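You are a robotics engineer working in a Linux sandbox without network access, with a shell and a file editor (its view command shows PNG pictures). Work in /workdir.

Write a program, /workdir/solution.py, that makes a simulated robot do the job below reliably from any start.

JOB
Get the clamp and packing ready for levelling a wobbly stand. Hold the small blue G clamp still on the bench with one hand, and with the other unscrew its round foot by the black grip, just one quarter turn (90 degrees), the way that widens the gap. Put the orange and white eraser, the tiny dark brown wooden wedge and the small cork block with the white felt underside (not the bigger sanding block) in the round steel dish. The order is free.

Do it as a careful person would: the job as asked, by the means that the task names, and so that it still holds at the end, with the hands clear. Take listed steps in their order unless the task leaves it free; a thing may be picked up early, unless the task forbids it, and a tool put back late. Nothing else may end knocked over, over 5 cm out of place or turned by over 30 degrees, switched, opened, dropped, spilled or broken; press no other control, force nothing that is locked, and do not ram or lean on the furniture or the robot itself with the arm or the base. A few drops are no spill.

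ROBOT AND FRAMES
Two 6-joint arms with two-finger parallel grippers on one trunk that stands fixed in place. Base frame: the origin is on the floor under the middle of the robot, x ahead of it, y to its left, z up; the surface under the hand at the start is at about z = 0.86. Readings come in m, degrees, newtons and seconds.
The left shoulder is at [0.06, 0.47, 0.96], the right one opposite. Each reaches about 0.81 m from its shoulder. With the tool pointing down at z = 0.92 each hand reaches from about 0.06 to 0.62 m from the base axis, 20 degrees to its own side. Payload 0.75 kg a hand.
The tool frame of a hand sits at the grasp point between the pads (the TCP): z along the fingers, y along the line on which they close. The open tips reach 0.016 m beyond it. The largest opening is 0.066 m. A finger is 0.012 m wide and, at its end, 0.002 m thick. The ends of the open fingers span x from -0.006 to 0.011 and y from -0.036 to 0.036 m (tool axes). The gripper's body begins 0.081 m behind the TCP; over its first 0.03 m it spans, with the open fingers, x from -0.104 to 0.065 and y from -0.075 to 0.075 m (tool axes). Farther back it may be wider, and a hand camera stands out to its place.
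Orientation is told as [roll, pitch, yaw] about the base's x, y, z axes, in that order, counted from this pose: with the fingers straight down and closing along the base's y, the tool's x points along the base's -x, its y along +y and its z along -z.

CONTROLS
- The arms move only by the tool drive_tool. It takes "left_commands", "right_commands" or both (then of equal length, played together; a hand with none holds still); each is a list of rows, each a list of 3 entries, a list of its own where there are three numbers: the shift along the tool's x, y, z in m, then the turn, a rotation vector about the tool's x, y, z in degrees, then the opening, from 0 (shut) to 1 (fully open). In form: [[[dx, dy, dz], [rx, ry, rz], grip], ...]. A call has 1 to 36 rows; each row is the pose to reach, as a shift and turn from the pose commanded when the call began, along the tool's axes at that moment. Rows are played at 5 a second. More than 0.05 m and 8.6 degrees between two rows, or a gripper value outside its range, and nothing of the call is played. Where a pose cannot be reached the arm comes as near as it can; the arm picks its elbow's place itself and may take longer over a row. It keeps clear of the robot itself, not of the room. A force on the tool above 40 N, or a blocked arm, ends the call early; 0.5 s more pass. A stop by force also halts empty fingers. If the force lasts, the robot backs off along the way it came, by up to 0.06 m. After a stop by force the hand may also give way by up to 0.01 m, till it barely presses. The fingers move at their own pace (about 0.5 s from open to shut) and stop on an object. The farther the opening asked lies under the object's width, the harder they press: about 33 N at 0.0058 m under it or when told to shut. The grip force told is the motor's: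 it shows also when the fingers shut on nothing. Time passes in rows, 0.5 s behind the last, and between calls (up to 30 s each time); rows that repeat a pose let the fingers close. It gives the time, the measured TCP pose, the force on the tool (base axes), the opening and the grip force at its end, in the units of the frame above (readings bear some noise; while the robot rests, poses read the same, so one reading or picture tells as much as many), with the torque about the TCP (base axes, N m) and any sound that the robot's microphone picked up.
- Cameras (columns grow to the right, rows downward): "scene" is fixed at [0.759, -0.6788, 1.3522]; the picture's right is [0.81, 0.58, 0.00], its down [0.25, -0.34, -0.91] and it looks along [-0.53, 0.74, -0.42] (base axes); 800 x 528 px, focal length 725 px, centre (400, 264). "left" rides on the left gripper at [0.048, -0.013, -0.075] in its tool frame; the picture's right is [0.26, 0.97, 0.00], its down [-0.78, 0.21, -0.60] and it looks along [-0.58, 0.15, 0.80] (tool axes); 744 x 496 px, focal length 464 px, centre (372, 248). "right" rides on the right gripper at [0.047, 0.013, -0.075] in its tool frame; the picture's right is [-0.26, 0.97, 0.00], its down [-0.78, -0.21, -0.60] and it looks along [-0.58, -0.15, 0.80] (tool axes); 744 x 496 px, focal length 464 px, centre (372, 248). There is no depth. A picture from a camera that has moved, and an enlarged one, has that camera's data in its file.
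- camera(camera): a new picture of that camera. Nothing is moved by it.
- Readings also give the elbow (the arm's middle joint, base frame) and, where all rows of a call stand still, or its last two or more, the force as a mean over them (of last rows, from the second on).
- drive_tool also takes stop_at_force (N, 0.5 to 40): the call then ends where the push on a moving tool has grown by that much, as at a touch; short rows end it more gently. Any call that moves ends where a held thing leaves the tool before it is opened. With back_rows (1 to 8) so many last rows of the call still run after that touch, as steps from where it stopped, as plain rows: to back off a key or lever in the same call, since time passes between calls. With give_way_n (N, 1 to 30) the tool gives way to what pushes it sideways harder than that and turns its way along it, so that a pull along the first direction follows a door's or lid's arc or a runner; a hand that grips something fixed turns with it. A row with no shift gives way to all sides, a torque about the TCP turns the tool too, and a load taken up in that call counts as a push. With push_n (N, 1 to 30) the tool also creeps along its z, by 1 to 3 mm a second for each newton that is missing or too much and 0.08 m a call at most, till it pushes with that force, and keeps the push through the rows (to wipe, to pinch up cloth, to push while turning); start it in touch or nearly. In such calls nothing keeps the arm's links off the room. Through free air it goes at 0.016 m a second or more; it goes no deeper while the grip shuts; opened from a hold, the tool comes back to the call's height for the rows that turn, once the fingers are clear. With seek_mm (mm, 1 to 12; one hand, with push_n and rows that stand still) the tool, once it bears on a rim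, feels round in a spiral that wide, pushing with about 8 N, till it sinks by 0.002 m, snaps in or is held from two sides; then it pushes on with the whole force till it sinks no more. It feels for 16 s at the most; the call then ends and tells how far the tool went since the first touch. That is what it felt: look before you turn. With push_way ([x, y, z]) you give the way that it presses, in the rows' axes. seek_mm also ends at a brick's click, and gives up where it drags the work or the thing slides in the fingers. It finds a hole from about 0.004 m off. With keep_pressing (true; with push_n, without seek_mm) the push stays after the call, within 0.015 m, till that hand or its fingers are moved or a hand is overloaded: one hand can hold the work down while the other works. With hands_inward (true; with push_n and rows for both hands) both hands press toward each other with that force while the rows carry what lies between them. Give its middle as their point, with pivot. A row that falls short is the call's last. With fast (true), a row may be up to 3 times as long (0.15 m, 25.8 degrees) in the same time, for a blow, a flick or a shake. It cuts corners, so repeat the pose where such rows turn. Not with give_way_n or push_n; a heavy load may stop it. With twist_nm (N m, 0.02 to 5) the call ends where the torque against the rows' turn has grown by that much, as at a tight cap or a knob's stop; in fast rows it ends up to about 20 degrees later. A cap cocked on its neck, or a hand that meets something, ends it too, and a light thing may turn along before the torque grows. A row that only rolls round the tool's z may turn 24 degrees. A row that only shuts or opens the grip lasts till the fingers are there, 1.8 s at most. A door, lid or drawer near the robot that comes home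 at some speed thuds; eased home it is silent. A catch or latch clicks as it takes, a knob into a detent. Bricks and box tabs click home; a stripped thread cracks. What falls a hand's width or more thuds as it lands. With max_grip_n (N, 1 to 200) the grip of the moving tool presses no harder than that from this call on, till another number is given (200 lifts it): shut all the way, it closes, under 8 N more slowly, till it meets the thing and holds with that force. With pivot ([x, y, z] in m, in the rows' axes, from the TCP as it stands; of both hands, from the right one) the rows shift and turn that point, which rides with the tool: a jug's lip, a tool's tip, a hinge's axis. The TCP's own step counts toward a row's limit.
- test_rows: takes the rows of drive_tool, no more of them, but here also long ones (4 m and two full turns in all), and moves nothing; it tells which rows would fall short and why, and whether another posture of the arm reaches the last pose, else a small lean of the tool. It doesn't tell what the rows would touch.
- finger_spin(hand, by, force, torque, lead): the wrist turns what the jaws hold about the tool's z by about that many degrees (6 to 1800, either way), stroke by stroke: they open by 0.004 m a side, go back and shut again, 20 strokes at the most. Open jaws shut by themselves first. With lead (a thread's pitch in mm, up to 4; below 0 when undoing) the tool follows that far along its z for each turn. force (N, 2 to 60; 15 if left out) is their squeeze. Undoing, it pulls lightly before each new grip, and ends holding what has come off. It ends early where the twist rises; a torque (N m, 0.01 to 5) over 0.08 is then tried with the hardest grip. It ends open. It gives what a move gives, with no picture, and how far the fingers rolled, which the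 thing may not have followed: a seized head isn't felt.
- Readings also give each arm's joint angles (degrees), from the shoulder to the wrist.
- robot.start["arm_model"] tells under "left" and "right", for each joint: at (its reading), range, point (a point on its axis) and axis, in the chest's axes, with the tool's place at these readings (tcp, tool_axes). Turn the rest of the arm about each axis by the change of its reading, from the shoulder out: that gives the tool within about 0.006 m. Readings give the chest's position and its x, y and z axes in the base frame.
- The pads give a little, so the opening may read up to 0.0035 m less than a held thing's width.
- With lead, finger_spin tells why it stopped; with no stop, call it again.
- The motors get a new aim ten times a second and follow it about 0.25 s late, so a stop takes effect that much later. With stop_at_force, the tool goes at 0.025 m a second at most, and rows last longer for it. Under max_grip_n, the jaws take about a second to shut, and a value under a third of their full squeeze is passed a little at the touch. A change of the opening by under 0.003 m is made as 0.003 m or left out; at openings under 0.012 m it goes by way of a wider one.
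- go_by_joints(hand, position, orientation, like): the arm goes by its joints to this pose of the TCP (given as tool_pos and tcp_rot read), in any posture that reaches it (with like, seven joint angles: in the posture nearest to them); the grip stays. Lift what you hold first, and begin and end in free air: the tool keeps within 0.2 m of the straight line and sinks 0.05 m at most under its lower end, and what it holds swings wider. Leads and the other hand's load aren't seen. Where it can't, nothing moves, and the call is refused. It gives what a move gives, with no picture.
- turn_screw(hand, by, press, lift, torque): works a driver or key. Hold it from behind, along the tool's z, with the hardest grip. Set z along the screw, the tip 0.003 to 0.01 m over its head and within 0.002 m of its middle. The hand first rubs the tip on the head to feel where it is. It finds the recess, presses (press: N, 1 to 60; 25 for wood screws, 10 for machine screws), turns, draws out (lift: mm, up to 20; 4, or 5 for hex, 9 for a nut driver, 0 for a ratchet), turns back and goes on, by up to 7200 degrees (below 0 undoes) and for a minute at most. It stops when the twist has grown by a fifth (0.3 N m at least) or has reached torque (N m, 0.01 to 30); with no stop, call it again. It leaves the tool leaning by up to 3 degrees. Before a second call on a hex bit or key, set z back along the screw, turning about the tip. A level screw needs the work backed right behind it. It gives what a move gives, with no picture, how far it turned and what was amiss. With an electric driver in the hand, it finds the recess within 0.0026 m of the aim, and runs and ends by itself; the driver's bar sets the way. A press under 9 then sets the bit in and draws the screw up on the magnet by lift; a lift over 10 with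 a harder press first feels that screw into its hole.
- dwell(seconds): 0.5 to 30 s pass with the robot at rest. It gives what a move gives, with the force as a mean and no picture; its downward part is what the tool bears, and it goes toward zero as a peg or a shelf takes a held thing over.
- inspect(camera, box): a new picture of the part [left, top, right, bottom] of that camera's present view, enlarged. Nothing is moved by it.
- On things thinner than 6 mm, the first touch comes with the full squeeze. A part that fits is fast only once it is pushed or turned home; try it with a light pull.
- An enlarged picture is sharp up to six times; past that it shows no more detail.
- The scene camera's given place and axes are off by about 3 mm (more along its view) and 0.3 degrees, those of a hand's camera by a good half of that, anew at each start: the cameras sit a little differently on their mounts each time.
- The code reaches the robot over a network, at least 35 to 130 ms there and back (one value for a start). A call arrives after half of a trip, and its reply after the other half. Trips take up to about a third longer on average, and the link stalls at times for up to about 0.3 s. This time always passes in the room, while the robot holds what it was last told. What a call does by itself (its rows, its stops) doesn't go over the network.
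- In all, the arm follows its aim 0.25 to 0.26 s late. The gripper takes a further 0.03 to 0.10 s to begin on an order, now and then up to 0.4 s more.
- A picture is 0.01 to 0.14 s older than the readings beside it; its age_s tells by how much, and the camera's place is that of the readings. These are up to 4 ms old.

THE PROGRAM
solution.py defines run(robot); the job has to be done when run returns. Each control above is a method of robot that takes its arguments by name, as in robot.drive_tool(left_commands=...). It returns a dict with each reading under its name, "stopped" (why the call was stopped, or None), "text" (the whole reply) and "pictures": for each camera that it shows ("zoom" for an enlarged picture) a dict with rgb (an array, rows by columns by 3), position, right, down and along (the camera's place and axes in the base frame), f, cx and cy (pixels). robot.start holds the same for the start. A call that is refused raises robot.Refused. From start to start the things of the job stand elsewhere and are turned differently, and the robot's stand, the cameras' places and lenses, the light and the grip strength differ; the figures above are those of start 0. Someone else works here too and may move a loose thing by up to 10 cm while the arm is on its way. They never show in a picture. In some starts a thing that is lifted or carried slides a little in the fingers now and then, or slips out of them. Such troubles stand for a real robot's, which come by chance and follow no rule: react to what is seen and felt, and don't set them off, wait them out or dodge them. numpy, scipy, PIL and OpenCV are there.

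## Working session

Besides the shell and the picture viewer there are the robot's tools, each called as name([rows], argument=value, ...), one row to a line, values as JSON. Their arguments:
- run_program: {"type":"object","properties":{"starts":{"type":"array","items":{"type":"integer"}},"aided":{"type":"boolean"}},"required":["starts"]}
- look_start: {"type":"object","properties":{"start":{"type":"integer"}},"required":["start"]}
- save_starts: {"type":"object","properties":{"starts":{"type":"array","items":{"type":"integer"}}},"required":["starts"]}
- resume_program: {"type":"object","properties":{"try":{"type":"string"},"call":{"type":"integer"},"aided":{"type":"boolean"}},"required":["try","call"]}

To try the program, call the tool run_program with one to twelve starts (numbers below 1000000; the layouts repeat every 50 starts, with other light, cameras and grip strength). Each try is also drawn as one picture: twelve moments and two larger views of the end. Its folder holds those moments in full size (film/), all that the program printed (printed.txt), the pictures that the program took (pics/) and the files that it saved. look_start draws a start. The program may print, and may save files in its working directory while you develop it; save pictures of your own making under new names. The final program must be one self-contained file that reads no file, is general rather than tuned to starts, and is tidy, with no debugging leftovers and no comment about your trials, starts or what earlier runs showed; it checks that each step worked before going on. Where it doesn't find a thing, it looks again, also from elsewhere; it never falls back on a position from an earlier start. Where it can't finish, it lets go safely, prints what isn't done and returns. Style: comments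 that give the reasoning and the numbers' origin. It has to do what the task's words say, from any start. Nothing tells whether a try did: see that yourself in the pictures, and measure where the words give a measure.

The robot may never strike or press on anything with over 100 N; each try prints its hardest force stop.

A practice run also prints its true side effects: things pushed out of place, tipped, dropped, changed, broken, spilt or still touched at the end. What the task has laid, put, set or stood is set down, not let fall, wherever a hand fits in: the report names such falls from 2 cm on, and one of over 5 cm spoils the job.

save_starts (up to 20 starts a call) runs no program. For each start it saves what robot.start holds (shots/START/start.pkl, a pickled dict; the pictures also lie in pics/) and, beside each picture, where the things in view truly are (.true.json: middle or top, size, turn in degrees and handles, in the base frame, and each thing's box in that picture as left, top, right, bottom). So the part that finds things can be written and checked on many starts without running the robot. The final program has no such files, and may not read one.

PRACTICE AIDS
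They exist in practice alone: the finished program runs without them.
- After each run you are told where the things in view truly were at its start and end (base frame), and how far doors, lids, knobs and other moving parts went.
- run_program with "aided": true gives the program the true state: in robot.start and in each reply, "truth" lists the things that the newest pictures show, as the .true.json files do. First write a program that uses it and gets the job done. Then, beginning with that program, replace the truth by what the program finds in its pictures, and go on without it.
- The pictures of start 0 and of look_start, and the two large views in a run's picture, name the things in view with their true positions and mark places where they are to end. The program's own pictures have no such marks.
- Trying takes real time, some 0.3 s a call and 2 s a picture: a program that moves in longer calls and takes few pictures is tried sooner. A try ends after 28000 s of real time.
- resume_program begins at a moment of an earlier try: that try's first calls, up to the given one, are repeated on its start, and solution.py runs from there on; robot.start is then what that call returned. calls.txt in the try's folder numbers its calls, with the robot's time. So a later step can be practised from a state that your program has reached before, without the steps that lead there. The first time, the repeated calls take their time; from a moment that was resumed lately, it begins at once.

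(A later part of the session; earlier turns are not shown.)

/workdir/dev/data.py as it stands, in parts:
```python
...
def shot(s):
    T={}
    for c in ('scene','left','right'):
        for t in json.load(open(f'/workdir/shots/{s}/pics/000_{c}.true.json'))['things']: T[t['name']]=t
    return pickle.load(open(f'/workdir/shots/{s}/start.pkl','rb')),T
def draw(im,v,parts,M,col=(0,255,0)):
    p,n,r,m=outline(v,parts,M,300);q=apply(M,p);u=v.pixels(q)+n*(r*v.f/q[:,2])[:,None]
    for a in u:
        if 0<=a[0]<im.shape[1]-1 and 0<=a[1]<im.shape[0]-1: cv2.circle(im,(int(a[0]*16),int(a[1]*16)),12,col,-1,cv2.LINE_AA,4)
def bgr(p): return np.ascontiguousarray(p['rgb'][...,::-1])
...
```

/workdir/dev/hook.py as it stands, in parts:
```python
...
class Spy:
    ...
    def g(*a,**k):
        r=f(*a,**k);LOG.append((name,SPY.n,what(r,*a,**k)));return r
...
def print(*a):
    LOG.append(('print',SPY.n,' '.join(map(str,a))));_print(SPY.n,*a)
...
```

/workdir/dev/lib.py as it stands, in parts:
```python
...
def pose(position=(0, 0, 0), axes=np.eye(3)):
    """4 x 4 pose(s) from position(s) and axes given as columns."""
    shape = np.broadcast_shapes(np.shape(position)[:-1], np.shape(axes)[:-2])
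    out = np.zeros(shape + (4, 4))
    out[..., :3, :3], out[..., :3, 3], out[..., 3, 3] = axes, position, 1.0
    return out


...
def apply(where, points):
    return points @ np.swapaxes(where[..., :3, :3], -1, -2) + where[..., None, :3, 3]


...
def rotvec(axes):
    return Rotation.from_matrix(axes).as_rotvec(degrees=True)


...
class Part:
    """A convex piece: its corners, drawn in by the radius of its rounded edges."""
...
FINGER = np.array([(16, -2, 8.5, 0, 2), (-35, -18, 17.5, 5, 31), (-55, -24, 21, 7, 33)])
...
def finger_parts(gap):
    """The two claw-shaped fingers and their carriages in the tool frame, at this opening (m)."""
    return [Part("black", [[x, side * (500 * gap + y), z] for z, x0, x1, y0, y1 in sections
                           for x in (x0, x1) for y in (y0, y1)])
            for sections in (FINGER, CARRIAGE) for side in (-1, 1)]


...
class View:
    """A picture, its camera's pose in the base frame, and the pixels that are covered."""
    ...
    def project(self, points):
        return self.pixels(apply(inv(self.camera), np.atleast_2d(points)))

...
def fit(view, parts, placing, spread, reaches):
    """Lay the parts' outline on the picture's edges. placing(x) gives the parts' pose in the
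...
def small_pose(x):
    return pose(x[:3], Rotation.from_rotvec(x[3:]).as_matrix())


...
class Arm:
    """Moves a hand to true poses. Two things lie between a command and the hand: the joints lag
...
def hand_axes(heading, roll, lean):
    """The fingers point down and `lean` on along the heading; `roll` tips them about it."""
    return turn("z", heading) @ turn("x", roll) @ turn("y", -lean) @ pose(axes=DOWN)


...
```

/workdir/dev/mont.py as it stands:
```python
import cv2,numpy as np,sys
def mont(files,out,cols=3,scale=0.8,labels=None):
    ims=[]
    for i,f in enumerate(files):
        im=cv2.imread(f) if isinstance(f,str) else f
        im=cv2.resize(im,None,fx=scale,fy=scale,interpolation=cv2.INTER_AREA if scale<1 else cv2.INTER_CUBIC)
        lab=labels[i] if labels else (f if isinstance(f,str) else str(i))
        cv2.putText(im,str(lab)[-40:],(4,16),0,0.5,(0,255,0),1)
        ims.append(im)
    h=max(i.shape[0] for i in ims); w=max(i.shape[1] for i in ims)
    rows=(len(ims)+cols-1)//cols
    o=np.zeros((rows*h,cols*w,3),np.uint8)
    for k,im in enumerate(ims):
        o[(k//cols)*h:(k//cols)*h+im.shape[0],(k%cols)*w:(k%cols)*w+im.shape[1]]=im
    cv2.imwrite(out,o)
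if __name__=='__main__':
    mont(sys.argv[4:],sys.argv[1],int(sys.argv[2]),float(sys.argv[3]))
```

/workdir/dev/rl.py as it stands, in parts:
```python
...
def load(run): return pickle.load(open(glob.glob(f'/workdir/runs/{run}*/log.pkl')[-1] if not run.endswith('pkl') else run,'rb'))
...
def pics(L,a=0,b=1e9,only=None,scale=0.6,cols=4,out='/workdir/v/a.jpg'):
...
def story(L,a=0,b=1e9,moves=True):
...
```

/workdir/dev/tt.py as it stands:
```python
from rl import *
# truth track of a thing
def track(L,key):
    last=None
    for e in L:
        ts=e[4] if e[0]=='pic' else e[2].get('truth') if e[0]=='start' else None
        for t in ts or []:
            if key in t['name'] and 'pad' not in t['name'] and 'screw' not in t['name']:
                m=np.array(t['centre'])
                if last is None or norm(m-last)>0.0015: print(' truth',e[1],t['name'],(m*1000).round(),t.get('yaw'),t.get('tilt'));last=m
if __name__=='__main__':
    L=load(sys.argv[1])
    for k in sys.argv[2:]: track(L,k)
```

```bash
cd /workdir/dev && python -c "
from tt import *
L=load('013_start12')
for e in L:
    if e[0]=='call' and (43<=e[1]<=55 or 88<=e[1]<=100 or 114<=e[1]<=123):
        r=e[4];print(e[1],e[2],r['left_tool_pos'],r['left_tcp_rot'],'F',r['left_wrist_force'],'gap',r['left_finger_gap'],r['left_joint angles'],r['stopped'] and 'STOP')
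story(L,84,125);pics(L,43,57)
"
```

```text
43 drive_tool [0.4399, 0.337, 0.947] [-1.1, -15.9, -147.5] F [17.6, -5.8, -0.6] gap 0.0659 [14.0, 18.9, 0.0, 87.7, 10.7, 85.4, -135.7] None
45 drive_tool [0.4391, 0.3378, 0.947] [-1.0, -16.3, -147.5] F [12.3, -2.9, -2.0] gap 0.0359 [13.8, 18.9, 0.0, 87.8, 11.0, 85.6, -135.9] None
46 drive_tool [0.4196, 0.3231, 0.9006] [0.1, -14.0, -146.8] F [17.9, -4.1, -0.4] gap 0.0359 [16.7, 17.8, 0.0, 98.5, 11.2, 73.0, -134.2] None
48 drive_tool [0.4099, 0.316, 0.8745] [0.1, -13.7, -146.9] F [11.3, 0.2, 19.8] gap 0.0354 [18.2, 18.9, 0.0, 102.4, 11.5, 67.6, -134.0] None
49 drive_tool [0.41, 0.3157, 0.8746] [0.1, -13.5, -146.9] F [8.5, -0.4, 16.2] gap 0.0359 [18.3, 18.8, 0.0, 102.4, 11.4, 67.5, -133.8] None
50 drive_tool [0.41, 0.3156, 0.8745] [0.1, -13.2, -146.9] F [12.7, -1.2, 20.5] gap 0.0359 [18.4, 18.7, 0.0, 102.6, 11.3, 67.3, -133.7] None
51 drive_tool [0.4098, 0.3155, 0.8745] [0.3, -13.1, -147.4] F [10.5, -1.9, 21.5] gap 0.0362 [18.5, 18.6, 0.0, 102.7, 11.2, 67.1, -134.1] None
52 drive_tool [0.4085, 0.3172, 0.8749] [0.0, -13.1, -147.6] F [0.3, -0.1, 2.7] gap 0.0189 [18.4, 18.4, 0.0, 103.0, 10.9, 67.3, -134.2] STOP
53 drive_tool [0.408, 0.3177, 0.8751] [-0.1, -13.1, -147.6] F [6.4, -1.9, 4.5] gap 0.0284 [18.4, 18.4, 0.0, 103.1, 10.9, 67.3, -134.3] None
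54 go_by_joints [0.4034, 0.3194, 0.8779] [-1.5, -14.2, -147.4] F [-7.6, 2.4, -5.8] gap 0.0289 [18.4, 18.3, 0.0, 102.7, 10.7, 69.5, -134.0] None
55 drive_tool [0.4349, 0.3354, 0.9467] [0.2, -12.9, -147.3] F [-3.4, -0.1, -9.9] gap 0.0289 [14.9, 16.1, 0.0, 91.4, 9.7, 81.2, -134.6] None
88 drive_tool [0.5846, 0.0865, 0.9448] [13.6, -20.6, -63.2] F [-23.9, 18.0, -7.5] gap 0.0189 [37.3, 50.2, 0.0, 35.9, -3.8, 69.7, -22.9] STOP
89 go_by_joints [0.583, 0.0879, 0.9489] [13.0, -19.5, -62.8] F [-27.8, 21.6, -6.9] gap 0.0189 [37.3, 51.3, 0.0, 32.6, -3.8, 73.1, -23.0] None
90 drive_tool [0.585, 0.0862, 0.9448] [13.7, -20.8, -63.2] F [-19.1, 13.9, -5.6] gap 0.0189 [37.3, 50.2, 0.0, 36.0, -3.9, 69.5, -22.8] STOP
91 go_by_joints [0.5836, 0.0874, 0.949] [13.1, -19.7, -62.8] F [-28.4, 22.4, -7.1] gap 0.0189 [37.3, 51.4, 0.0, 32.6, -3.9, 72.8, -22.9] None
92 drive_tool [0.5849, 0.0866, 0.9444] [13.5, -20.3, -63.1] F [-9.1, 8.8, -3.0] gap 0.0189 [37.3, 50.8, 0.0, 34.9, -3.9, 70.5, -22.9] STOP
93 go_by_joints [0.5832, 0.0881, 0.9481] [12.9, -19.2, -62.7] F [-29.4, 21.6, -7.2] gap 0.0189 [37.3, 51.9, 0.0, 31.6, -3.8, 73.9, -22.9] None
94 drive_tool [0.5845, 0.0865, 0.945] [13.7, -20.5, -63.3] F [-20.6, 15.8, -6.5] gap 0.0189 [37.3, 50.2, 0.0, 35.8, -3.8, 69.9, -23.1] STOP
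95 go_by_joints [0.5829, 0.088, 0.9491] [13.1, -19.4, -63.0] F [-28.2, 21.5, -7.1] gap 0.0189 [37.3, 51.3, 0.0, 32.7, -3.8, 73.1, -23.1] None
96 drive_tool [0.5842, 0.0866, 0.9453] [13.8, -20.7, -63.4] F [-17.6, 13.6, -6.7] gap 0.0189 [37.3, 49.8, 0.0, 36.5, -3.9, 69.3, -23.0] STOP
97 go_by_joints [0.5829, 0.088, 0.9493] [13.2, -19.6, -63.0] F [-29.2, 21.4, -7.5] gap 0.0189 [37.3, 51.0, 0.0, 33.3, -3.8, 72.6, -23.1] None
98 drive_tool [0.5846, 0.0866, 0.944] [13.6, -20.2, -63.3] F [8.8, -6.3, 4.1] gap 0.0189 [37.3, 50.6, 0.0, 35.2, -3.9, 70.4, -23.1] STOP
99 go_by_joints [0.583, 0.0879, 0.9475] [13.0, -19.1, -62.9] F [-28.1, 21.7, -8.1] gap 0.0189 [37.3, 51.7, 0.0, 32.1, -3.9, 73.6, -23.2] None
100 drive_tool [0.408, 0.3169, 0.9342] [0.1, -12.8, -147.7] F [16.5, -7.8, -1.7] gap 0.0189 [18.6, 13.3, 0.0, 98.1, 10.1, 76.9, -132.1] None
114 drive_tool [0.3987, 0.3057, 0.9066] [-1.4, -17.2, 31.8] F [2.5, -2.8, 6.7] gap 0.0359 [33.7, 5.4, 0.0, 115.8, -19.2, 51.8, 76.3] None
116 drive_tool [0.4073, 0.3099, 0.8795] [-1.5, -17.6, 31.5] F [0.3, -3.9, 14.0] gap 0.0351 [32.5, 9.0, 0.0, 117.2, -20.9, 46.5, 77.3] None
117 drive_tool [0.4073, 0.31, 0.8794] [-1.5, -17.6, 31.5] F [-0.3, -2.5, 14.0] gap 0.0354 [32.5, 9.0, 0.0, 117.2, -21.0, 46.5, 77.3] None
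118 drive_tool [0.4074, 0.3099, 0.8794] [-1.5, -17.6, 31.5] F [-14.0, 6.3, 11.1] gap 0.0351 [32.5, 9.0, 0.0, 117.2, -21.0, 46.5, 77.3] None
119 drive_tool [0.4075, 0.3098, 0.8794] [-1.3, -17.8, 31.1] F [-16.1, 6.5, 11.1] gap 0.0348 [32.6, 9.1, 0.0, 117.2, -21.3, 46.6, 77.3] None
120 drive_tool [0.4094, 0.3088, 0.8794] [-1.7, -17.8, 31.3] F [-13.2, 1.9, 10.8] gap 0.0189 [32.6, 9.2, 0.0, 116.9, -21.2, 46.3, 77.3] None
121 drive_tool [0.4081, 0.3093, 0.9372] [-1.6, -17.8, 31.4] F [-0.9, 1.2, -10.8] gap 0.0189 [32.7, 3.4, 0.0, 112.0, -18.3, 56.5, 72.9] None
123 drive_tool [0.5703, 0.105, 0.942] [13.4, -15.7, -62.5] F [-27.5, 20.2, -5.8] gap 0.0189 [37.4, 47.0, 0.0, 41.5, -6.0, 71.8, -22.4] None
84 STOP stops so far: 7, the hardest at 40 N | stopped in row 2 (left hand): the force on the tool passed its limit at 40 N (the readings are from after the stop); the commanded pose is now the measured one
86 STOP stops so far: 8, the hardest at 40 N | stopped in row 2 (left hand): the force on the tool passed its limit at 40 N (the readings are from after the stop); the commanded pose is now the measured one
88 STOP stops so far: 9, the hardest at 40 N | stopped in row 2 (left hand): the force on the tool passed its limit at 40 N (the readings are from after the stop); the commanded pose is now the measured one
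90 STOP stops so far: 10, the hardest at 40 N | stopped in row 2 (left hand): the force on the tool passed its limit at 40 N (the readings are from after the stop); the commanded pose is now the measured one
92 STOP stops so far: 11, the hardest at 40 N | stopped in row 2 (left hand): the force on the tool passed its limit at 40 N (the readings are from after the stop); the commanded pose is now the measured one
94 STOP stops so far: 12, the hardest at 40 N | stopped in row 2 (left hand): the force on the tool passed its limit at 40 N (the readings are from after the stop); the commanded pose is now the measured one
96 STOP stops so far: 13, the hardest at 40 N | stopped in row 2 (left hand): the force on the tool passed its limit at 40 N (the readings are from after the stop); the commanded pose is now the measured one
98 STOP stops so far: 14, the hardest at 40 N | stopped in row 2 (left hand): the force on the tool passed its limit at 40 N (the readings are from after the stop); the commanded pose is now the measured one
98 the left arm was stopped in row 2 (left hand): the force on the tool passed its limit at 40 N (the readings are from after the stop); the commanded pose is now the measured one
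100 l recover/swing 19 to [415. 323. 942.] err [-0.2  0.6 -0.5] 0.2
101 l recover/straight 8 to [415. 323. 882.] err [-1.   1.1  0.3] 0.4
102 l grip 27.9 -> 27.3 F 0.0 [6.6, 0.2, 12.6]
103 l withdraw/straight 7 to [439. 340. 952.] err [0.7 0.5 0.1] 0.4
104 l hover/swing 22 to [ 477.  118. 1031.] err [-0.7 -0.2 -0.7] 0.4
105 in dish cork block {'merit': 0.0, 'due': 0.0, 'at': None}
105 in dish wedge {'merit': 0.43, 'due': 0.0, 'at': [574.0, 26.0, 884.0]}
105 in dish eraser {'merit': 0.83, 'due': 1.0, 'at': [555.0, 47.0, 874.0]}
106 l hover/swing 10 to [ 373.  326. 1011.] err [-2.3  0.4 -0.6] 0.4
107 place wedge {'cost': 1.14, 'lying': [577.0, 101.0, 874.0], 'dish': [550.0, 83.0, 860.0]}
108 l pack/swing 11 to [521. 146. 970.] err [-0.9  0.4  0.3] 0.4
109 in dish cork block {'merit': 0.0, 'due': 0.0, 'at': None}
109 in dish wedge {'merit': 0.32, 'due': 0.0, 'at': [562.0, 1.0, 874.0]}
109 in dish eraser {'merit': 0.91, 'due': 1.0, 'at': [555.0, 46.0, 873.0]}
110 scene dish {'merit': 0.87, 'visible': 1.0, 'at': [552.0, 78.0, 860.0]}
111 l approach/swing 15 to [389. 306. 950.] err [ 1.4 -0.8  1.6] 0.6
113 l grip 36.0 -> 35.9 F 0.1 [9.9, -7.9, -2.5]
114 l approach/straight 4 to [404. 316. 908.] err [-0.1 -0.3  0.9] 0.3
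116 l approach/straight 4 to [414. 322. 880.] err [-0.5 -1.7  1.9] 0.4
117 l approach/settle 1 to [414. 322. 880.] err [-0.5 -1.6  1.8] 0.4
118 l approach/settle 1 to [414. 322. 880.] err [-0.4 -1.7  1.8] 0.4
119 l approach/settle 1 to [414. 322. 880.] err [-0.3 -1.8  1.8] 0.5
120 l grip 0.0 -> 18.9 F 22.9 [-13.2, 1.9, 10.8]
121 l pick/straight 6 to [416. 319. 942.] err [-1.3  0.5 -2.3] 0.2
122 in hand wedge {'merit': 0.86, 'visible': 0.59, 'change': 1.8, 'angle': 0.9}
123 l pack/swing 18 to [571. 105. 943.] err [-0.7 -0.6  0.1] 0.3
124 scene dish {'merit': 0.75, 'visible': 0.96, 'at': [551.0, 79.0, 860.0]}
125 in hand wedge {'merit': 0.88, 'visible': 0.59, 'change': 0.6, 'angle': 0.13}
125 place wedge {'cost': 0.34, 'lying': [586.0, 92.0, 874.0], 'dish': [550.0, 83.0, 860.0]}
```

View /workdir/v/a.jpg

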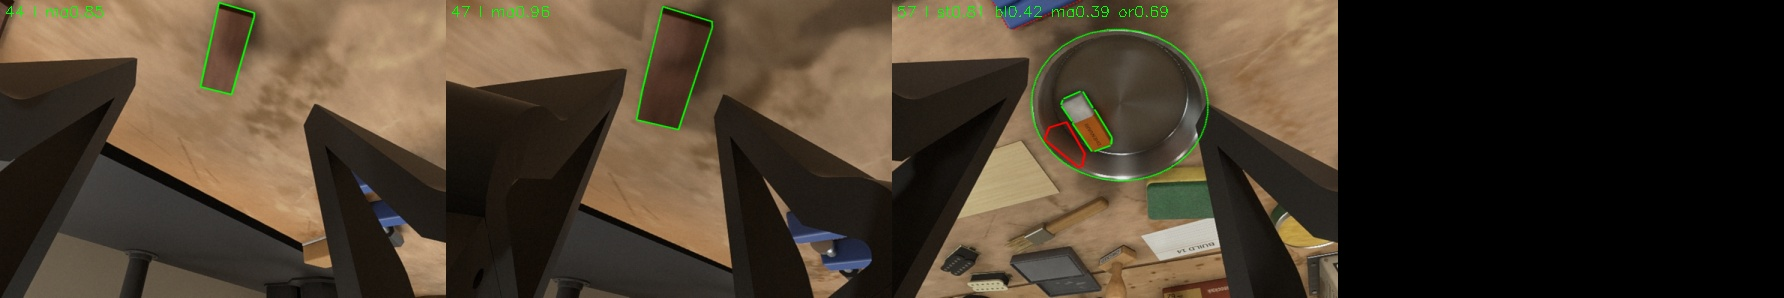

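```bash
cd /workdir/dev && cat > t_stops.py <<'E'
from tt import *
for f in sorted(glob.glob('/workdir/runs/0[01][0-9]_start*/log.pkl')):
    if f.split('/')[-2][:3]<'009': continue
    L=pickle.load(open(f,'rb'));out=[];g=[]
    last=None
    for i,e in enumerate(L):
        if e[0]=='call' and e[4]['stopped']:
            h='left' if 'left_commands' in e[3] or e[3].get('hand')=='left' else 'right'
            nxt=next((x for x in L[i:] if x[0]=='follow'),None)
            out.append('%d%s%s e%.0f %s'%(e[1],h[0],'J' if e[2]=='go_by_joints' else '',e[4][h+'_joint angles'][3],'' if 'force' in e[4]['stopped'] else e[4]['stopped'][-30:]))
        if e[0]=='follow': last=e
        if e[0]=='plan_pick' and e[2]['real']: th=e[2]['thing'][:2]
        if e[0]=='plan_hold': th='cl'
        if e[0]=='call' and e[2]=='drive_tool':
            h='left' if 'left_commands' in e[3] else 'right';rows=e[3][h+'_commands']
            if len(rows)==3 and rows[0][2]==0 and norm(rows[-1][0])<1e-6 and last and 'approach' in last[2]['by'] and th in('er','we'):
                d=last[2];g.append('%s%s dz%.1f Fz%.0f'%(th,h[0],(d['tool']-d['target'])[2,3]*1000,prev[4][h+'_wrist_force'][2]))
        if e[0]=='call': prev=e
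    print(f.split('/')[-2],g,out)
E
python t_stops.py; python -c "
from tt import *
L=load('013_start25');story(L,8,24);track(L,'eraser');pics(L,10,22,scale=0.8,cols=3)
for e in L:
    if e[0]=='plan_pick' and e[2]['real']: print(e[1],e[2]['thing'],e[2]['g'][0],e[2]['g'][2:],e[2]['g'][1].round(3),e[2]['pose'].round(3))
"
```

```text
009_start0 ['erl dz2.0 Fz11', 'wel dz2.2 Fz14'] []
009_start19 ['erl dz1.0 Fz4', 'wel dz5.0 Fz1'] ['17l e35 ', '38l e35 ', '71l e34 ', '72l e35 ', '134r e36 ', '137r e41 ']
009_start8 ['erl dz0.7 Fz1', 'wel dz-0.0 Fz6'] []
010_start1 ['erl dz1.5 Fz5', 'wel dz1.0 Fz5'] []
010_start13 ['erl dz-0.2 Fz-2', 'wel dz-0.3 Fz8'] []
010_start15 ['erl dz-0.3 Fz3', 'wel dz1.0 Fz12'] []
010_start18 ['erl dz0.0 Fz-2', 'wel dz-0.5 Fz0'] []
010_start2 ['erl dz-1.2 Fz0', 'wel dz1.3 Fz-8'] []
010_start20 ['erl dz0.4 Fz6', 'wel dz-0.8 Fz11'] []
010_start21 ['erl dz-1.7 Fz1', 'wel dz0.8 Fz6', 'wel dz2.4 Fz-6'] ['51l e35 ', '80l e28 ']
010_start28 ['erl dz0.2 Fz1', 'wel dz0.3 Fz3'] []
010_start3 ['erl dz0.3 Fz3', 'wel dz-0.2 Fz3'] []
010_start5 ['erl dz-0.0 Fz1', 'wel dz-1.0 Fz2', 'wel dz2.4 Fz4'] ['50l e36 ', '80l e33 ', '82l e36 ']
011_start10 ['erl dz1.3 Fz3', 'erl dz3.8 Fz-2', 'wel dz1.3 Fz-1'] ['23l e36 d pose is now the measured one']
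011_start11 ['erl dz1.1 Fz6', 'wel dz0.6 Fz14'] ['91r e33 ']
011_start12 ['erl dz0.2 Fz-2', 'wel dz1.3 Fz4'] ['55l e35 ', '56l e38 ']
011_start14 ['erl dz-3.4 Fz-1', 'wel dz0.5 Fz2'] ['60l e33 ']
011_start16 ['erl dz0.2 Fz2', 'wel dz1.1 Fz9'] []
011_start17 ['erl dz-0.3 Fz2', 'wel dz-0.3 Fz-10', 'wel dz-0.4 Fz4'] ['52l e36 ']
011_start4 ['erl dz-0.2 Fz0', 'wel dz-0.3 Fz-4'] ['58l e33 ', '59l e34 ', '90l e38 ']
011_start6 ['erl dz-0.4 Fz1', 'wel dz-1.5 Fz0', 'wel dz-0.9 Fz3'] []
011_start7 ['erl dz-4.2 Fz4', 'erl dz3.8 Fz2', 'wel dz0.9 Fz6'] ['24l e50 d pose is now the measured one', '57l e35 ']
011_start9 ['erl dz-1.6 Fz4', 'wel dz0.1 Fz-2'] []
013_start10 [] []
013_start12 ['erl dz0.3 Fz-2', 'wel dz2.3 Fz22', 'wel dz2.1 Fz21', 'wel dz1.8 Fz11'] ['25l e34 ', '27l e35 ', '52l e103 ', '78l e36 ', '80l e36 ', '82l e35 ', '84l e35 ', '86l e37 ', '88l e36 ', '90l e36 ', '92l e35 ', '94l e36 ', '96l e36 ', '98l e35 ']
013_start16 ['erl dz0.3 Fz1', 'wel dz0.8 Fz7'] []
013_start22 ['erl dz-0.3 Fz-3', 'wel dz-0.2 Fz2'] []
013_start23 ['erl dz-0.4 Fz1', 'wel dz0.9 Fz-4'] []
013_start24 ['erl dz-0.2 Fz2', 'wel dz-0.8 Fz7'] []
013_start25 ['erl dz0.7 Fz-8', 'erl dz-1.6 Fz-1', 'wel dz0.5 Fz2'] []
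013_start26 ['erl dz1.1 Fz-0'] ['23l e34 ']
013_start6 [] []
013_start7 [] []
8 l pack/swing 7 to [481.  28. 970.] err [-2.3  0.6  2.1] 0.2
9 in dish cork block {'merit': 0.0, 'due': 0.0, 'at': None}
9 in dish wedge {'merit': 0.0, 'due': 0.0, 'at': None}
9 in dish eraser {'merit': 0.0, 'due': 0.0, 'at': None}
10 scene dish {'merit': 0.83, 'visible': 0.95, 'at': [557.0, 1.0, 860.0]}
11 l approach/swing 17 to [558. 142. 943.] err [ 0.6 -1.4  1.6] 1.0
13 l grip 38.6 -> 39.1 F 0.0 [-2.2, 1.5, 1.5]
14 l approach/straight 4 to [581. 160. 908.] err [-0.6  2.3 -3.3] 0.8
16 l approach/settle 1 to [581. 160. 908.] err [0.8 1.2 1.3] 0.1
17 l approach/straight 4 to [597. 172. 885.] err [ 1.4 -1.9  3.9] 0.6
18 l approach/settle 1 to [597. 172. 885.] err [ 1.8 -1.8  3.5] 0.9
19 l approach/settle 1 to [597. 172. 885.] err [ 0.1  0.4 -1.6] 0.3
20 l approach/settle 1 to [597. 172. 885.] err [-0.5  1.4  0.7] 0.6
21 l grip 0.0 -> 0.0 F 23.1 [25.5, -20.2, -1.7]
21 the fingers didn't shut squarely on the eraser
22 l grip 9.0 -> 10.1 F 0.1 [5.0, -3.0, -5.8]
23 l withdraw/straight 7 to [557. 142. 949.] err [-1.7  1.6 -3.7] 0.3
24 l rise/straight 1 to [556. 144. 960.] err [-2.3  0.7 -5. ] 0.8
 truth 0 eraser [607. 169. 866.] 50.0 0
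 truth 26 eraser [621. 158. 866.] 52.0 0
 truth 43 eraser [605. 166. 923.] 52.0 8
 truth 46 eraser [532.  22. 925.] -27.0 8
 truth 55 eraser [539.   7. 880.] -28.0 0
7 eraser 0.7 (np.float64(0.0386), np.float64(0.022600000000000002)) [[-0.41  -0.786  0.463  0.597]
 [-0.772  0.569  0.282  0.172]
 [-0.485 -0.242 -0.84   0.885]
 [ 0.     0.     0.     1.   ]] [[ 0.587 -0.81   0.     0.606]
 [ 0.81   0.587  0.     0.179]
 [ 0.     0.     1.     0.86 ]
 [ 0.     0.     0.     1.   ]]
28 eraser 0.9671808393082775 (np.float64(0.0386), np.float64(0.022600000000000002)) [[-0.455 -0.806  0.379  0.613]
 [-0.826  0.541  0.157  0.164]
 [-0.332 -0.242 -0.912  0.885]
 [ 0.     0.     0.     1.   ]] [[ 0.557 -0.83   0.     0.62 ]
 [ 0.83   0.557  0.     0.169]
 [ 0.     0.     1.     0.86 ]
 [ 0.     0.     0.     1.   ]]
57 wedge 0.0 (np.float64(0.036000000000000004), np.float64(0.02)) [[-0.609  0.711  0.351  0.414]
 [ 0.616  0.703 -0.356  0.387]
 [-0.5    0.    -0.866  0.881]
 [ 0.     0.     0.     1.   ]] [[-0.703 -0.711  0.     0.412]
 [ 0.711 -0.703  0.     0.389]
 [ 0.     0.     1.     0.86 ]
 [ 0.     0.     0.     1.   ]]
84 cork block 0.00030751475198304343 (np.float64(0.061000000000000006), np.float64(0.045000000000000005)) [[-0.785 -0.423  0.453  0.473]
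 [-0.366  0.906  0.212 -0.246]
 [-0.5    0.    -0.866  0.889]
 [ 0.     0.     0.     1.   ]] [[-0.906  0.423  0.     0.476]
 [-0.423 -0.906  0.    -0.244]
 [ 0.     0.     1.     0.86 ]
 [ 0.     0.     0.     1.   ]]
```

View /workdir/v/a.jpg

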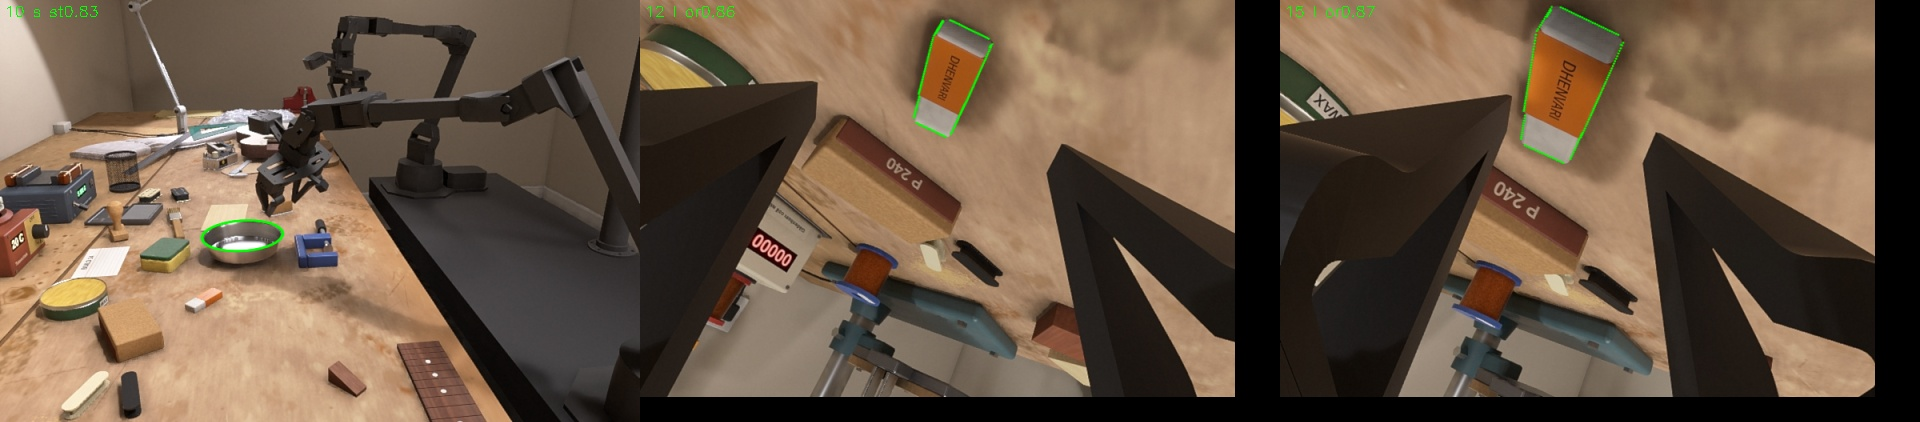

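```bash
cd /workdir/dev && cat data.py | head -60; ls ../shots | wc -l; python -c "
from tt import *
ims=[];labs=[]
for r in ['013_start12','013_start25','009_start0','011_start11','010_start13','010_start18']:
    L=load(r);st=L[0][2]
    for h in ('left','right'):
        p=st['pictures'][h];im=bgr(p)
        class R: start=st
        a=Arm(R,h)
        v=View(p,[],[],a.tool,a.mount)
        big=cv2.resize(im,None,fx=1,fy=1)
        crops=[]
        for side in(-1,1):
            P=np.array([[x,side*(a.gap/2+y),0.016] for x in(-0.002,0.0085) for y in (0,0.002)])
            px=v.project(apply(a.tool,P));c=px.mean(0).round().astype(int)
            cr=cv2.resize(im[c[1]-50:c[1]+50,c[0]-45:c[0]+45],None,fx=3,fy=3,interpolation=cv2.INTER_CUBIC)
            for q in px: cv2.circle(cr,tuple(((q-c+[45,50]+.5)*3).astype(int)),2,(0,255,0),-1)
            crops.append(cr)
        ims.append(np.hstack(crops));labs.append(r[4:]+h[0]+' f%.0f'%p['f']);print(r,h,(a.mount[:3,3]*1000).round(1),rotvec(a.mount[:3,:3]).round(1),p['f'])
mont(ims,'/workdir/v/a.jpg',4,0.9,labs)
"
```

```text
import sys,glob,pickle,json;sys.path.insert(0,'/workdir/dev')
from lib import *
from mont import mont
np.set_printoptions(suppress=True,linewidth=200,precision=3)
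SH={'small G clamp':CLAMP,'steel parts dish':DISH,'eraser':ERASER,'mahogany wedge':WEDGE,'felt-faced cork rubbing block':BLOCK}
def tpose(t): return pose([*t['centre'][:2],BENCH])@turn('z',t['yaw'])
def toolof(r,h): return pose(r[h+'_tool_pos'],Rotation.from_euler('xyz',r[h+'_tcp_rot'],degrees=True).as_matrix()@DOWN)
def shot(s):
    T={}
    for c in ('scene','left','right'):
        for t in json.load(open(f'/workdir/shots/{s}/pics/000_{c}.true.json'))['things']: T[t['name']]=t
    return pickle.load(open(f'/workdir/shots/{s}/start.pkl','rb')),T
def draw(im,v,parts,M,col=(0,255,0)):
    p,n,r,m=outline(v,parts,M,300);q=apply(M,p);u=v.pixels(q)+n*(r*v.f/q[:,2])[:,None]
    for a in u:
        if 0<=a[0]<im.shape[1]-1 and 0<=a[1]<im.shape[0]-1: cv2.circle(im,(int(a[0]*16),int(a[1]*16)),12,col,-1,cv2.LINE_AA,4)
def bgr(p): return np.ascontiguousarray(p['rgb'][...,::-1])
def sharemap(v):
    col=dict(blue=(255,0,0),black=(120,0,120),orange=(0,140,255),white=(255,255,255),mahogany=(0,0,255),cork=(0,255,0),steel=(120,120,0))
    return np.clip(sum(v.share(k)[...,None]*np.array(c) for k,c in col.items()),0,255).astype(np.uint8)
35
013_start12 left [ 47.9 -13.2 -75.2] [-31.2 -24.1  72.5] 464.1
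013_start12 right [ 46.5  12.9 -76.1] [-25.7 -33.5 100.8] 464.1
013_start25 left [ 47.1 -11.7 -75.2] [-31.3 -24.   72.5] 464.1
013_start25 right [ 47.4  11.9 -75.5] [-25.9 -33.4 100.8] 464.1
009_start0 left [ 47.  -12.2 -74.5] [-31.2 -23.9  72.5] 464.1
009_start0 right [ 47.7  12.5 -75.9] [-25.7 -33.3 100.8] 464.1
011_start11 left [ 48.2 -11.9 -75.2] [-31.1 -23.9  72.4] 464.1
011_start11 right [ 46.6  12.3 -75.9] [-25.5 -33.3 100.8] 464.1
010_start13 left [ 48.2 -11.8 -75.3] [-31.2 -23.9  72.4] 464.1
010_start13 right [ 46.9  12.2 -75.9] [-25.7 -33.4 100.8] 464.1
010_start18 left [ 48.3 -12.9 -75.3] [-31.3 -23.9  72.4] 464.1
010_start18 right [ 46.5  12.3 -76.1] [-25.8 -33.4 100.8] 464.1
```

View /workdir/v/a.jpg

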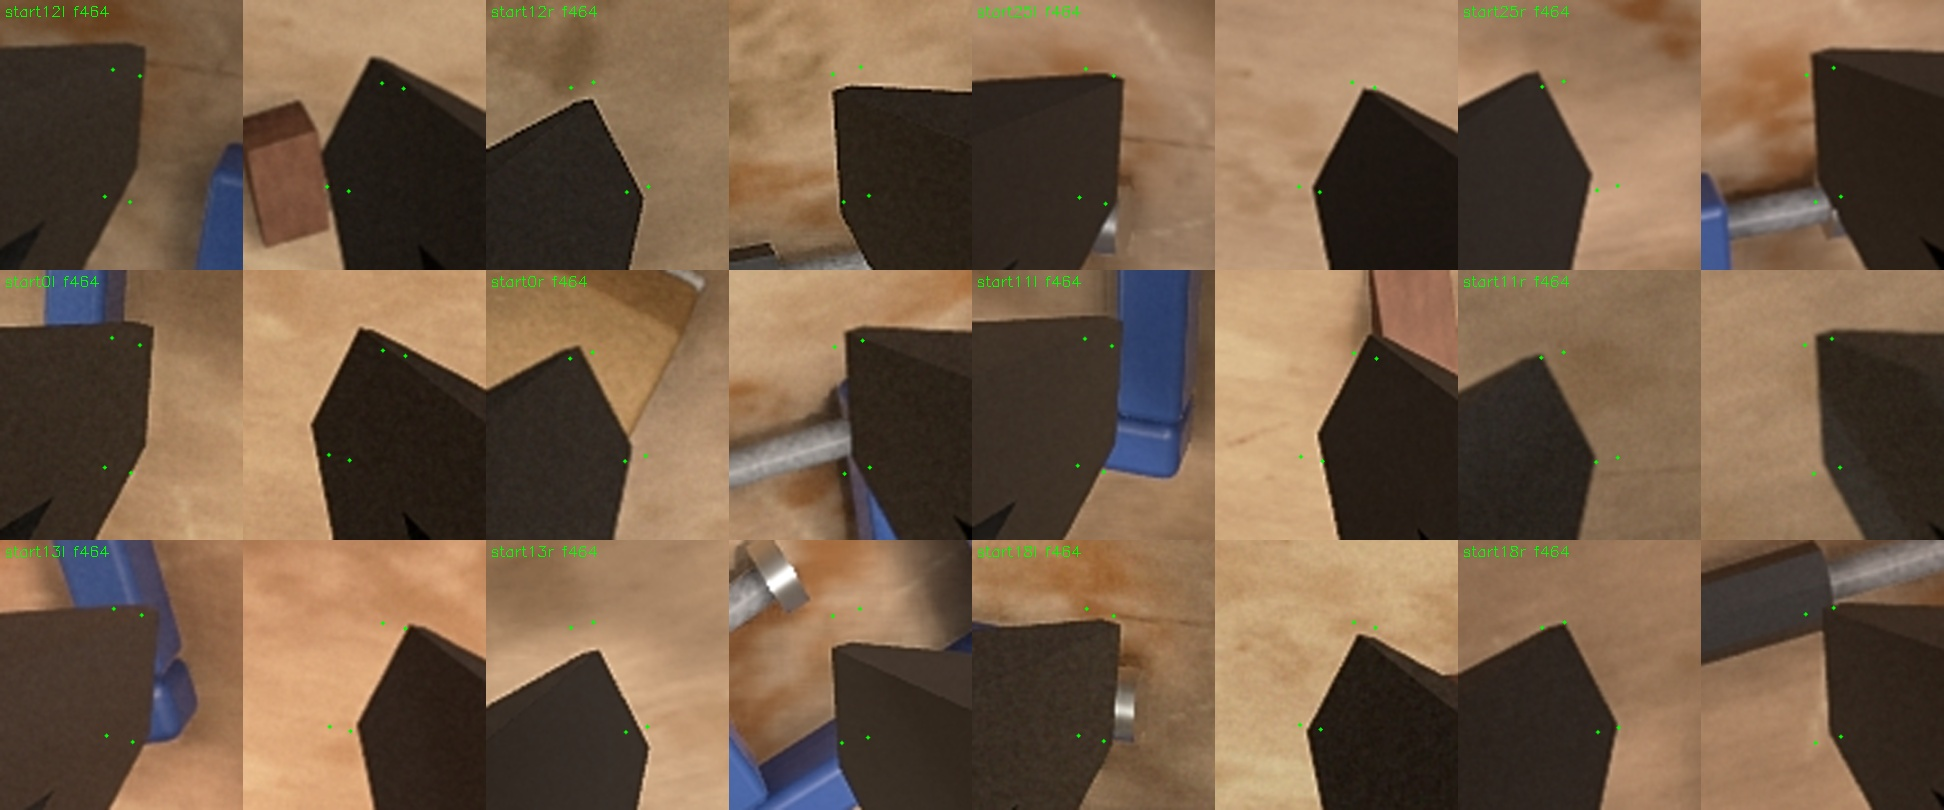

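```bash
cd /workdir/dev && cat > t_seat.py <<'E'
from tt import *
import lib
from scipy.optimize import least_squares
V=[]
for s in range(35):
    st,_=shot(s)
    for h in('left','right'):
        class R: start=st
        a=Arm(R,h);p=st['pictures'][h]
        v=View(p,[],[(finger_parts(a.gap),a.tool)],a.tool,a.mount);v.covered[:]=0
        V.append((s,h,a,p,v))
SP=np.array([.002,.002,.003,.003,.003,.003])
def parts(F,gap): return [Part("black",[[x,side*(500*gap+y),z] for z,x0,x1,y0,y1 in F for x in(x0,x1) for y in(y0,y1)]) for side in(-1,1)]
def one(F,it):
    s,h,a,p,v=it
    return fit(v,parts(F,a.gap),lambda x:inv(a.mount@small_pose(x)),SP,(25,15,8,4,3))
if __name__=='__main__':
    F=FINGER[:2];ims=[];labs=[];X=[]
    for it in V:
        x,q,vis=one(F,it);X.append(x);s,h,a,p,v=it
        if s<4:
            im=bgr(p);draw(im,v,parts(F,a.gap),inv(a.mount@small_pose(x)));ims.append(im);labs.append('%d%s %.2f'%(s,h[0],q))
        print(s,h[0],(x[:3]*1000).round(1),np.degrees(x[3:]).round(2),round(q,2),a.gap)
    X=np.array(X)
    for k in(0,1): print(X[k::2].mean(0)*1000,X[k::2].std(0)*1000)
    mont(ims,'/workdir/v/a.jpg',3,0.85,labs)
E
python t_seat.py | tail -30
```

```text
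21 l [-0.3  0.7  2.5] [-0.02 -0.01  0.02] 0.66 0.066
21 r [-2.3  1.4  1.1] [-0.03 -0.03  0.02] 0.68 0.066
22 l [0.6 0.5 1.1] [-0.02  0.01 -0.01] 0.65 0.0661
22 r [ 0.7 -1.3  1. ] [-0.    0.02 -0.02] 0.66 0.0661
23 l [-0.2  0.4  2.4] [-0.02 -0.01  0.04] 0.67 0.0659
23 r [ 0.  -0.1  0.3] [-0.01  0.01 -0.04] 0.62 0.0659
24 l [-0.9  0.1  1.8] [-0.01 -0.02  0.05] 0.61 0.066
24 r [-1.   0.2  0.8] [-0.01 -0.02  0.05] 0.67 0.066
25 l [-0.8 -0.8  0.3] [-0.   -0.01  0.  ] 0.65 0.0659
25 r [0.9 0.2 3.2] [-0.01  0.02 -0.03] 0.7 0.0659
26 l [ 0.3 -1.9 -0.2] [ 0.01  0.   -0.03] 0.63 0.066
26 r [-0.8  1.  -0. ] [-0.02 -0.02  0.04] 0.61 0.066
27 l [ 2.6 -0.6 -2.2] [-0.    0.04 -0.03] 0.59 0.066
27 r [ 0.7 -0.3  1.4] [-0.01  0.01  0.01] 0.63 0.066
28 l [-0.1  0.4  0.6] [-0.02 -0.01  0.02] 0.63 0.0659
28 r [ 0.9 -1.2  0.1] [-0.    0.02 -0.04] 0.64 0.0659
29 l [-2.3  1.1  0.2] [-0.02 -0.03 -0.01] 0.62 0.0661
29 r [ 0.5 -1.  -1.4] [-0.    0.01 -0.02] 0.66 0.0661
30 l [1.  1.9 1.8] [-0.02  0.02 -0.03] 0.58 0.066
30 r [-1.1 -2.2  1. ] [ 0.01 -0.    0.  ] 0.63 0.066
31 l [-0.3 -1.9 -2.1] [ 0.01 -0.   -0.03] 0.61 0.0661
31 r [ 1.5 -1.7  1.4] [ 0.    0.03 -0.01] 0.67 0.0661
32 l [-1.9 -1.9 -1. ] [ 0.01 -0.03  0.05] 0.66 0.0659
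32 r [2.  1.9 3.1] [-0.03  0.04 -0.04] 0.53 0.0659
33 l [-1.5 -1.4 -1.6] [-0.   -0.03  0.01] 0.61 0.0659
33 r [2.8 1.  3.2] [-0.02  0.04 -0.05] 0.61 0.0659
34 l [0.  0.9 0.4] [-0.02 -0.01  0.06] 0.66 0.066
34 r [ 1.9 -1.9  0.3] [ 0.01  0.03 -0.02] 0.68 0.066
[-0.086 -0.004  0.1   -0.206 -0.05   0.007] [1.196 1.179 1.616 0.219 0.33  0.517]
[ 0.118 -0.656  0.893 -0.101  0.119 -0.124] [1.163 1.137 1.491 0.21  0.32  0.446]
```

View /workdir/v/a.jpg

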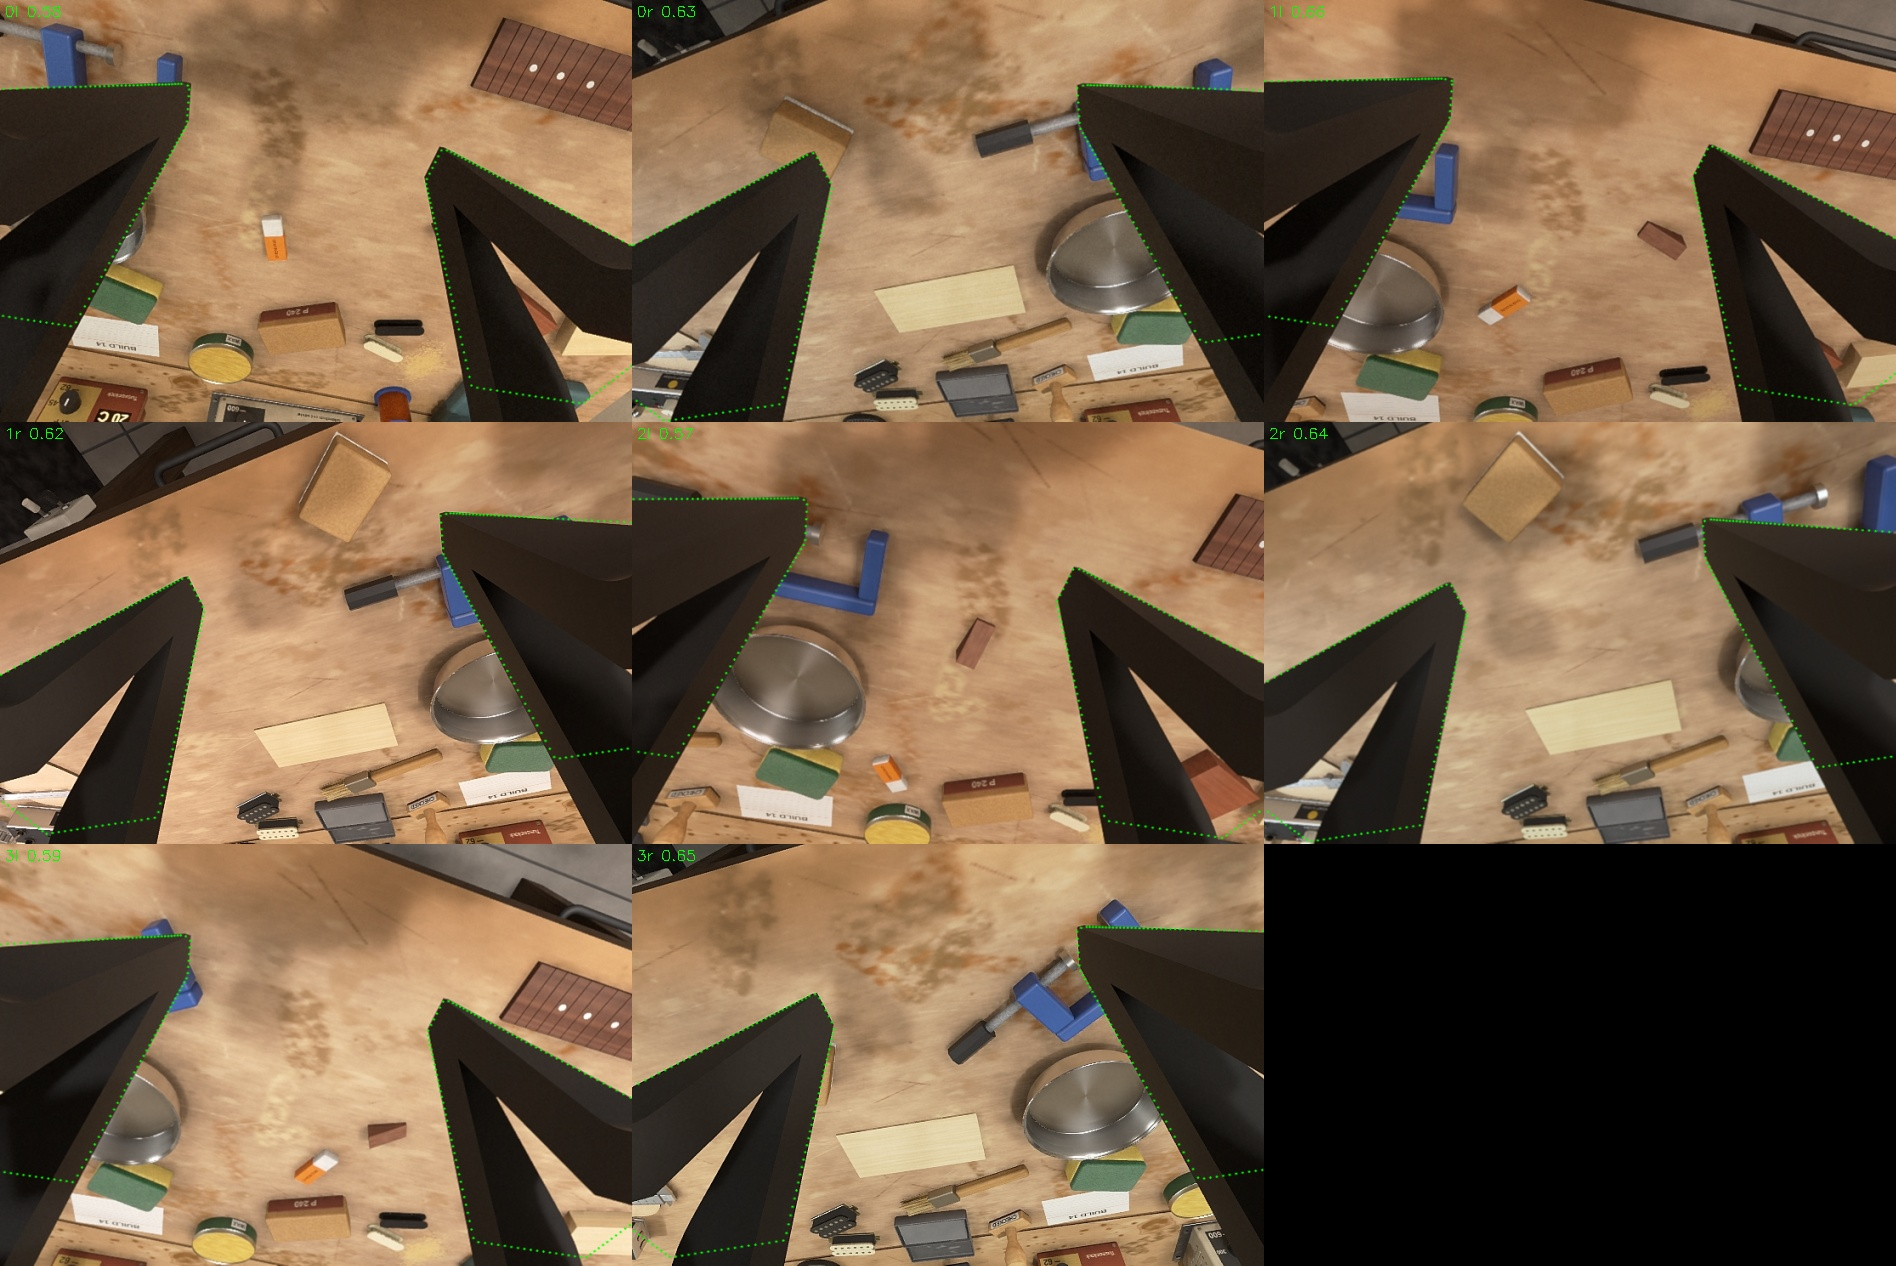

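```bash
cd /workdir/dev && python - <<'E'
from t_seat import *
import re,subprocess
SP3=np.array([.002,.002,.003])
for it in V:
    s,h,a,p,v=it
    if h=='left' and s in(0,12,11,15,20,16,13,2,17,25,4,9,18):
        x,q,vis=fit(v,finger_parts(a.gap)[:2],lambda x:inv(a.mount@pose(x)),SP3,(25,15,8,4,3))
        d=a.mount[:3,:3]@x;dn=hand_axes(0,0,20)[:3,:3]@d
        print(s,(x*1000).round(1),'tool',(d*1000).round(1),'camera higher than told by %.1f'%(dn[2]*1000),round(q,2))
E
cat ed.py
```

```text
0 [ 0.   0.9 -1.5] tool [ 0.1 -0.  -1.8] camera higher than told by 1.6 0.51
2 [2.8 1.2 1.8] tool [-1.3  3.2  0.7] camera higher than told by -0.2 0.52
4 [-1.7  0.8  0.2] tool [-1.1 -1.4 -0.3] camera higher than told by 0.7 0.7
9 [-1.8 -0.3  0.1] tool [-0.3 -1.8  0.2] camera higher than told by -0.1 0.75
11 [-1.1  1.   0.5] tool [-1.3 -0.8 -0.2] camera higher than told by 0.7 0.65
12 [ 0.2  1.9 -1.1] tool [-0.8  0.4 -2. ] camera higher than told by 2.2 0.64
13 [-1.5 -0.2  0.6] tool [-0.6 -1.4  0.6] camera higher than told by -0.4 0.75
15 [ 0.6  1.1 -0.3] tool [-0.5  0.7 -0.9] camera higher than told by 1.0 0.64
16 [-1.6  0.8 -0.9] tool [-0.5 -1.5 -1.2] camera higher than told by 1.3 0.64
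17 [-1.1 -0.5  0.7] tool [-0.3 -1.   0.8] camera higher than told by -0.7 0.7
18 [-0.2 -1.  -0.7] tool [ 1.1 -0.5  0.1] camera higher than told by -0.5 0.69
20 [ 1.3 -1.4 -2.2] tool [ 2.7  0.7 -0.9] camera higher than told by -0.0 0.62
25 [-0.8 -0.7  0.2] tool [ 0.3 -0.8  0.6] camera higher than told by -0.6 0.72
def sub(f,a,b):
    f='/workdir/src/'+{'s':'20_shapes.py','v':'30_vision.py','f':'35_search.py','a':'40_arm.py','p':'50_plan.py','j':'60_job.py','k':'10_kin.py','h':'00_head.py'}[f]
    s=open(f).read();assert s.count(a)==1,(f,s.count(a),a);open(f,'w').write(s.replace(a,b))
```

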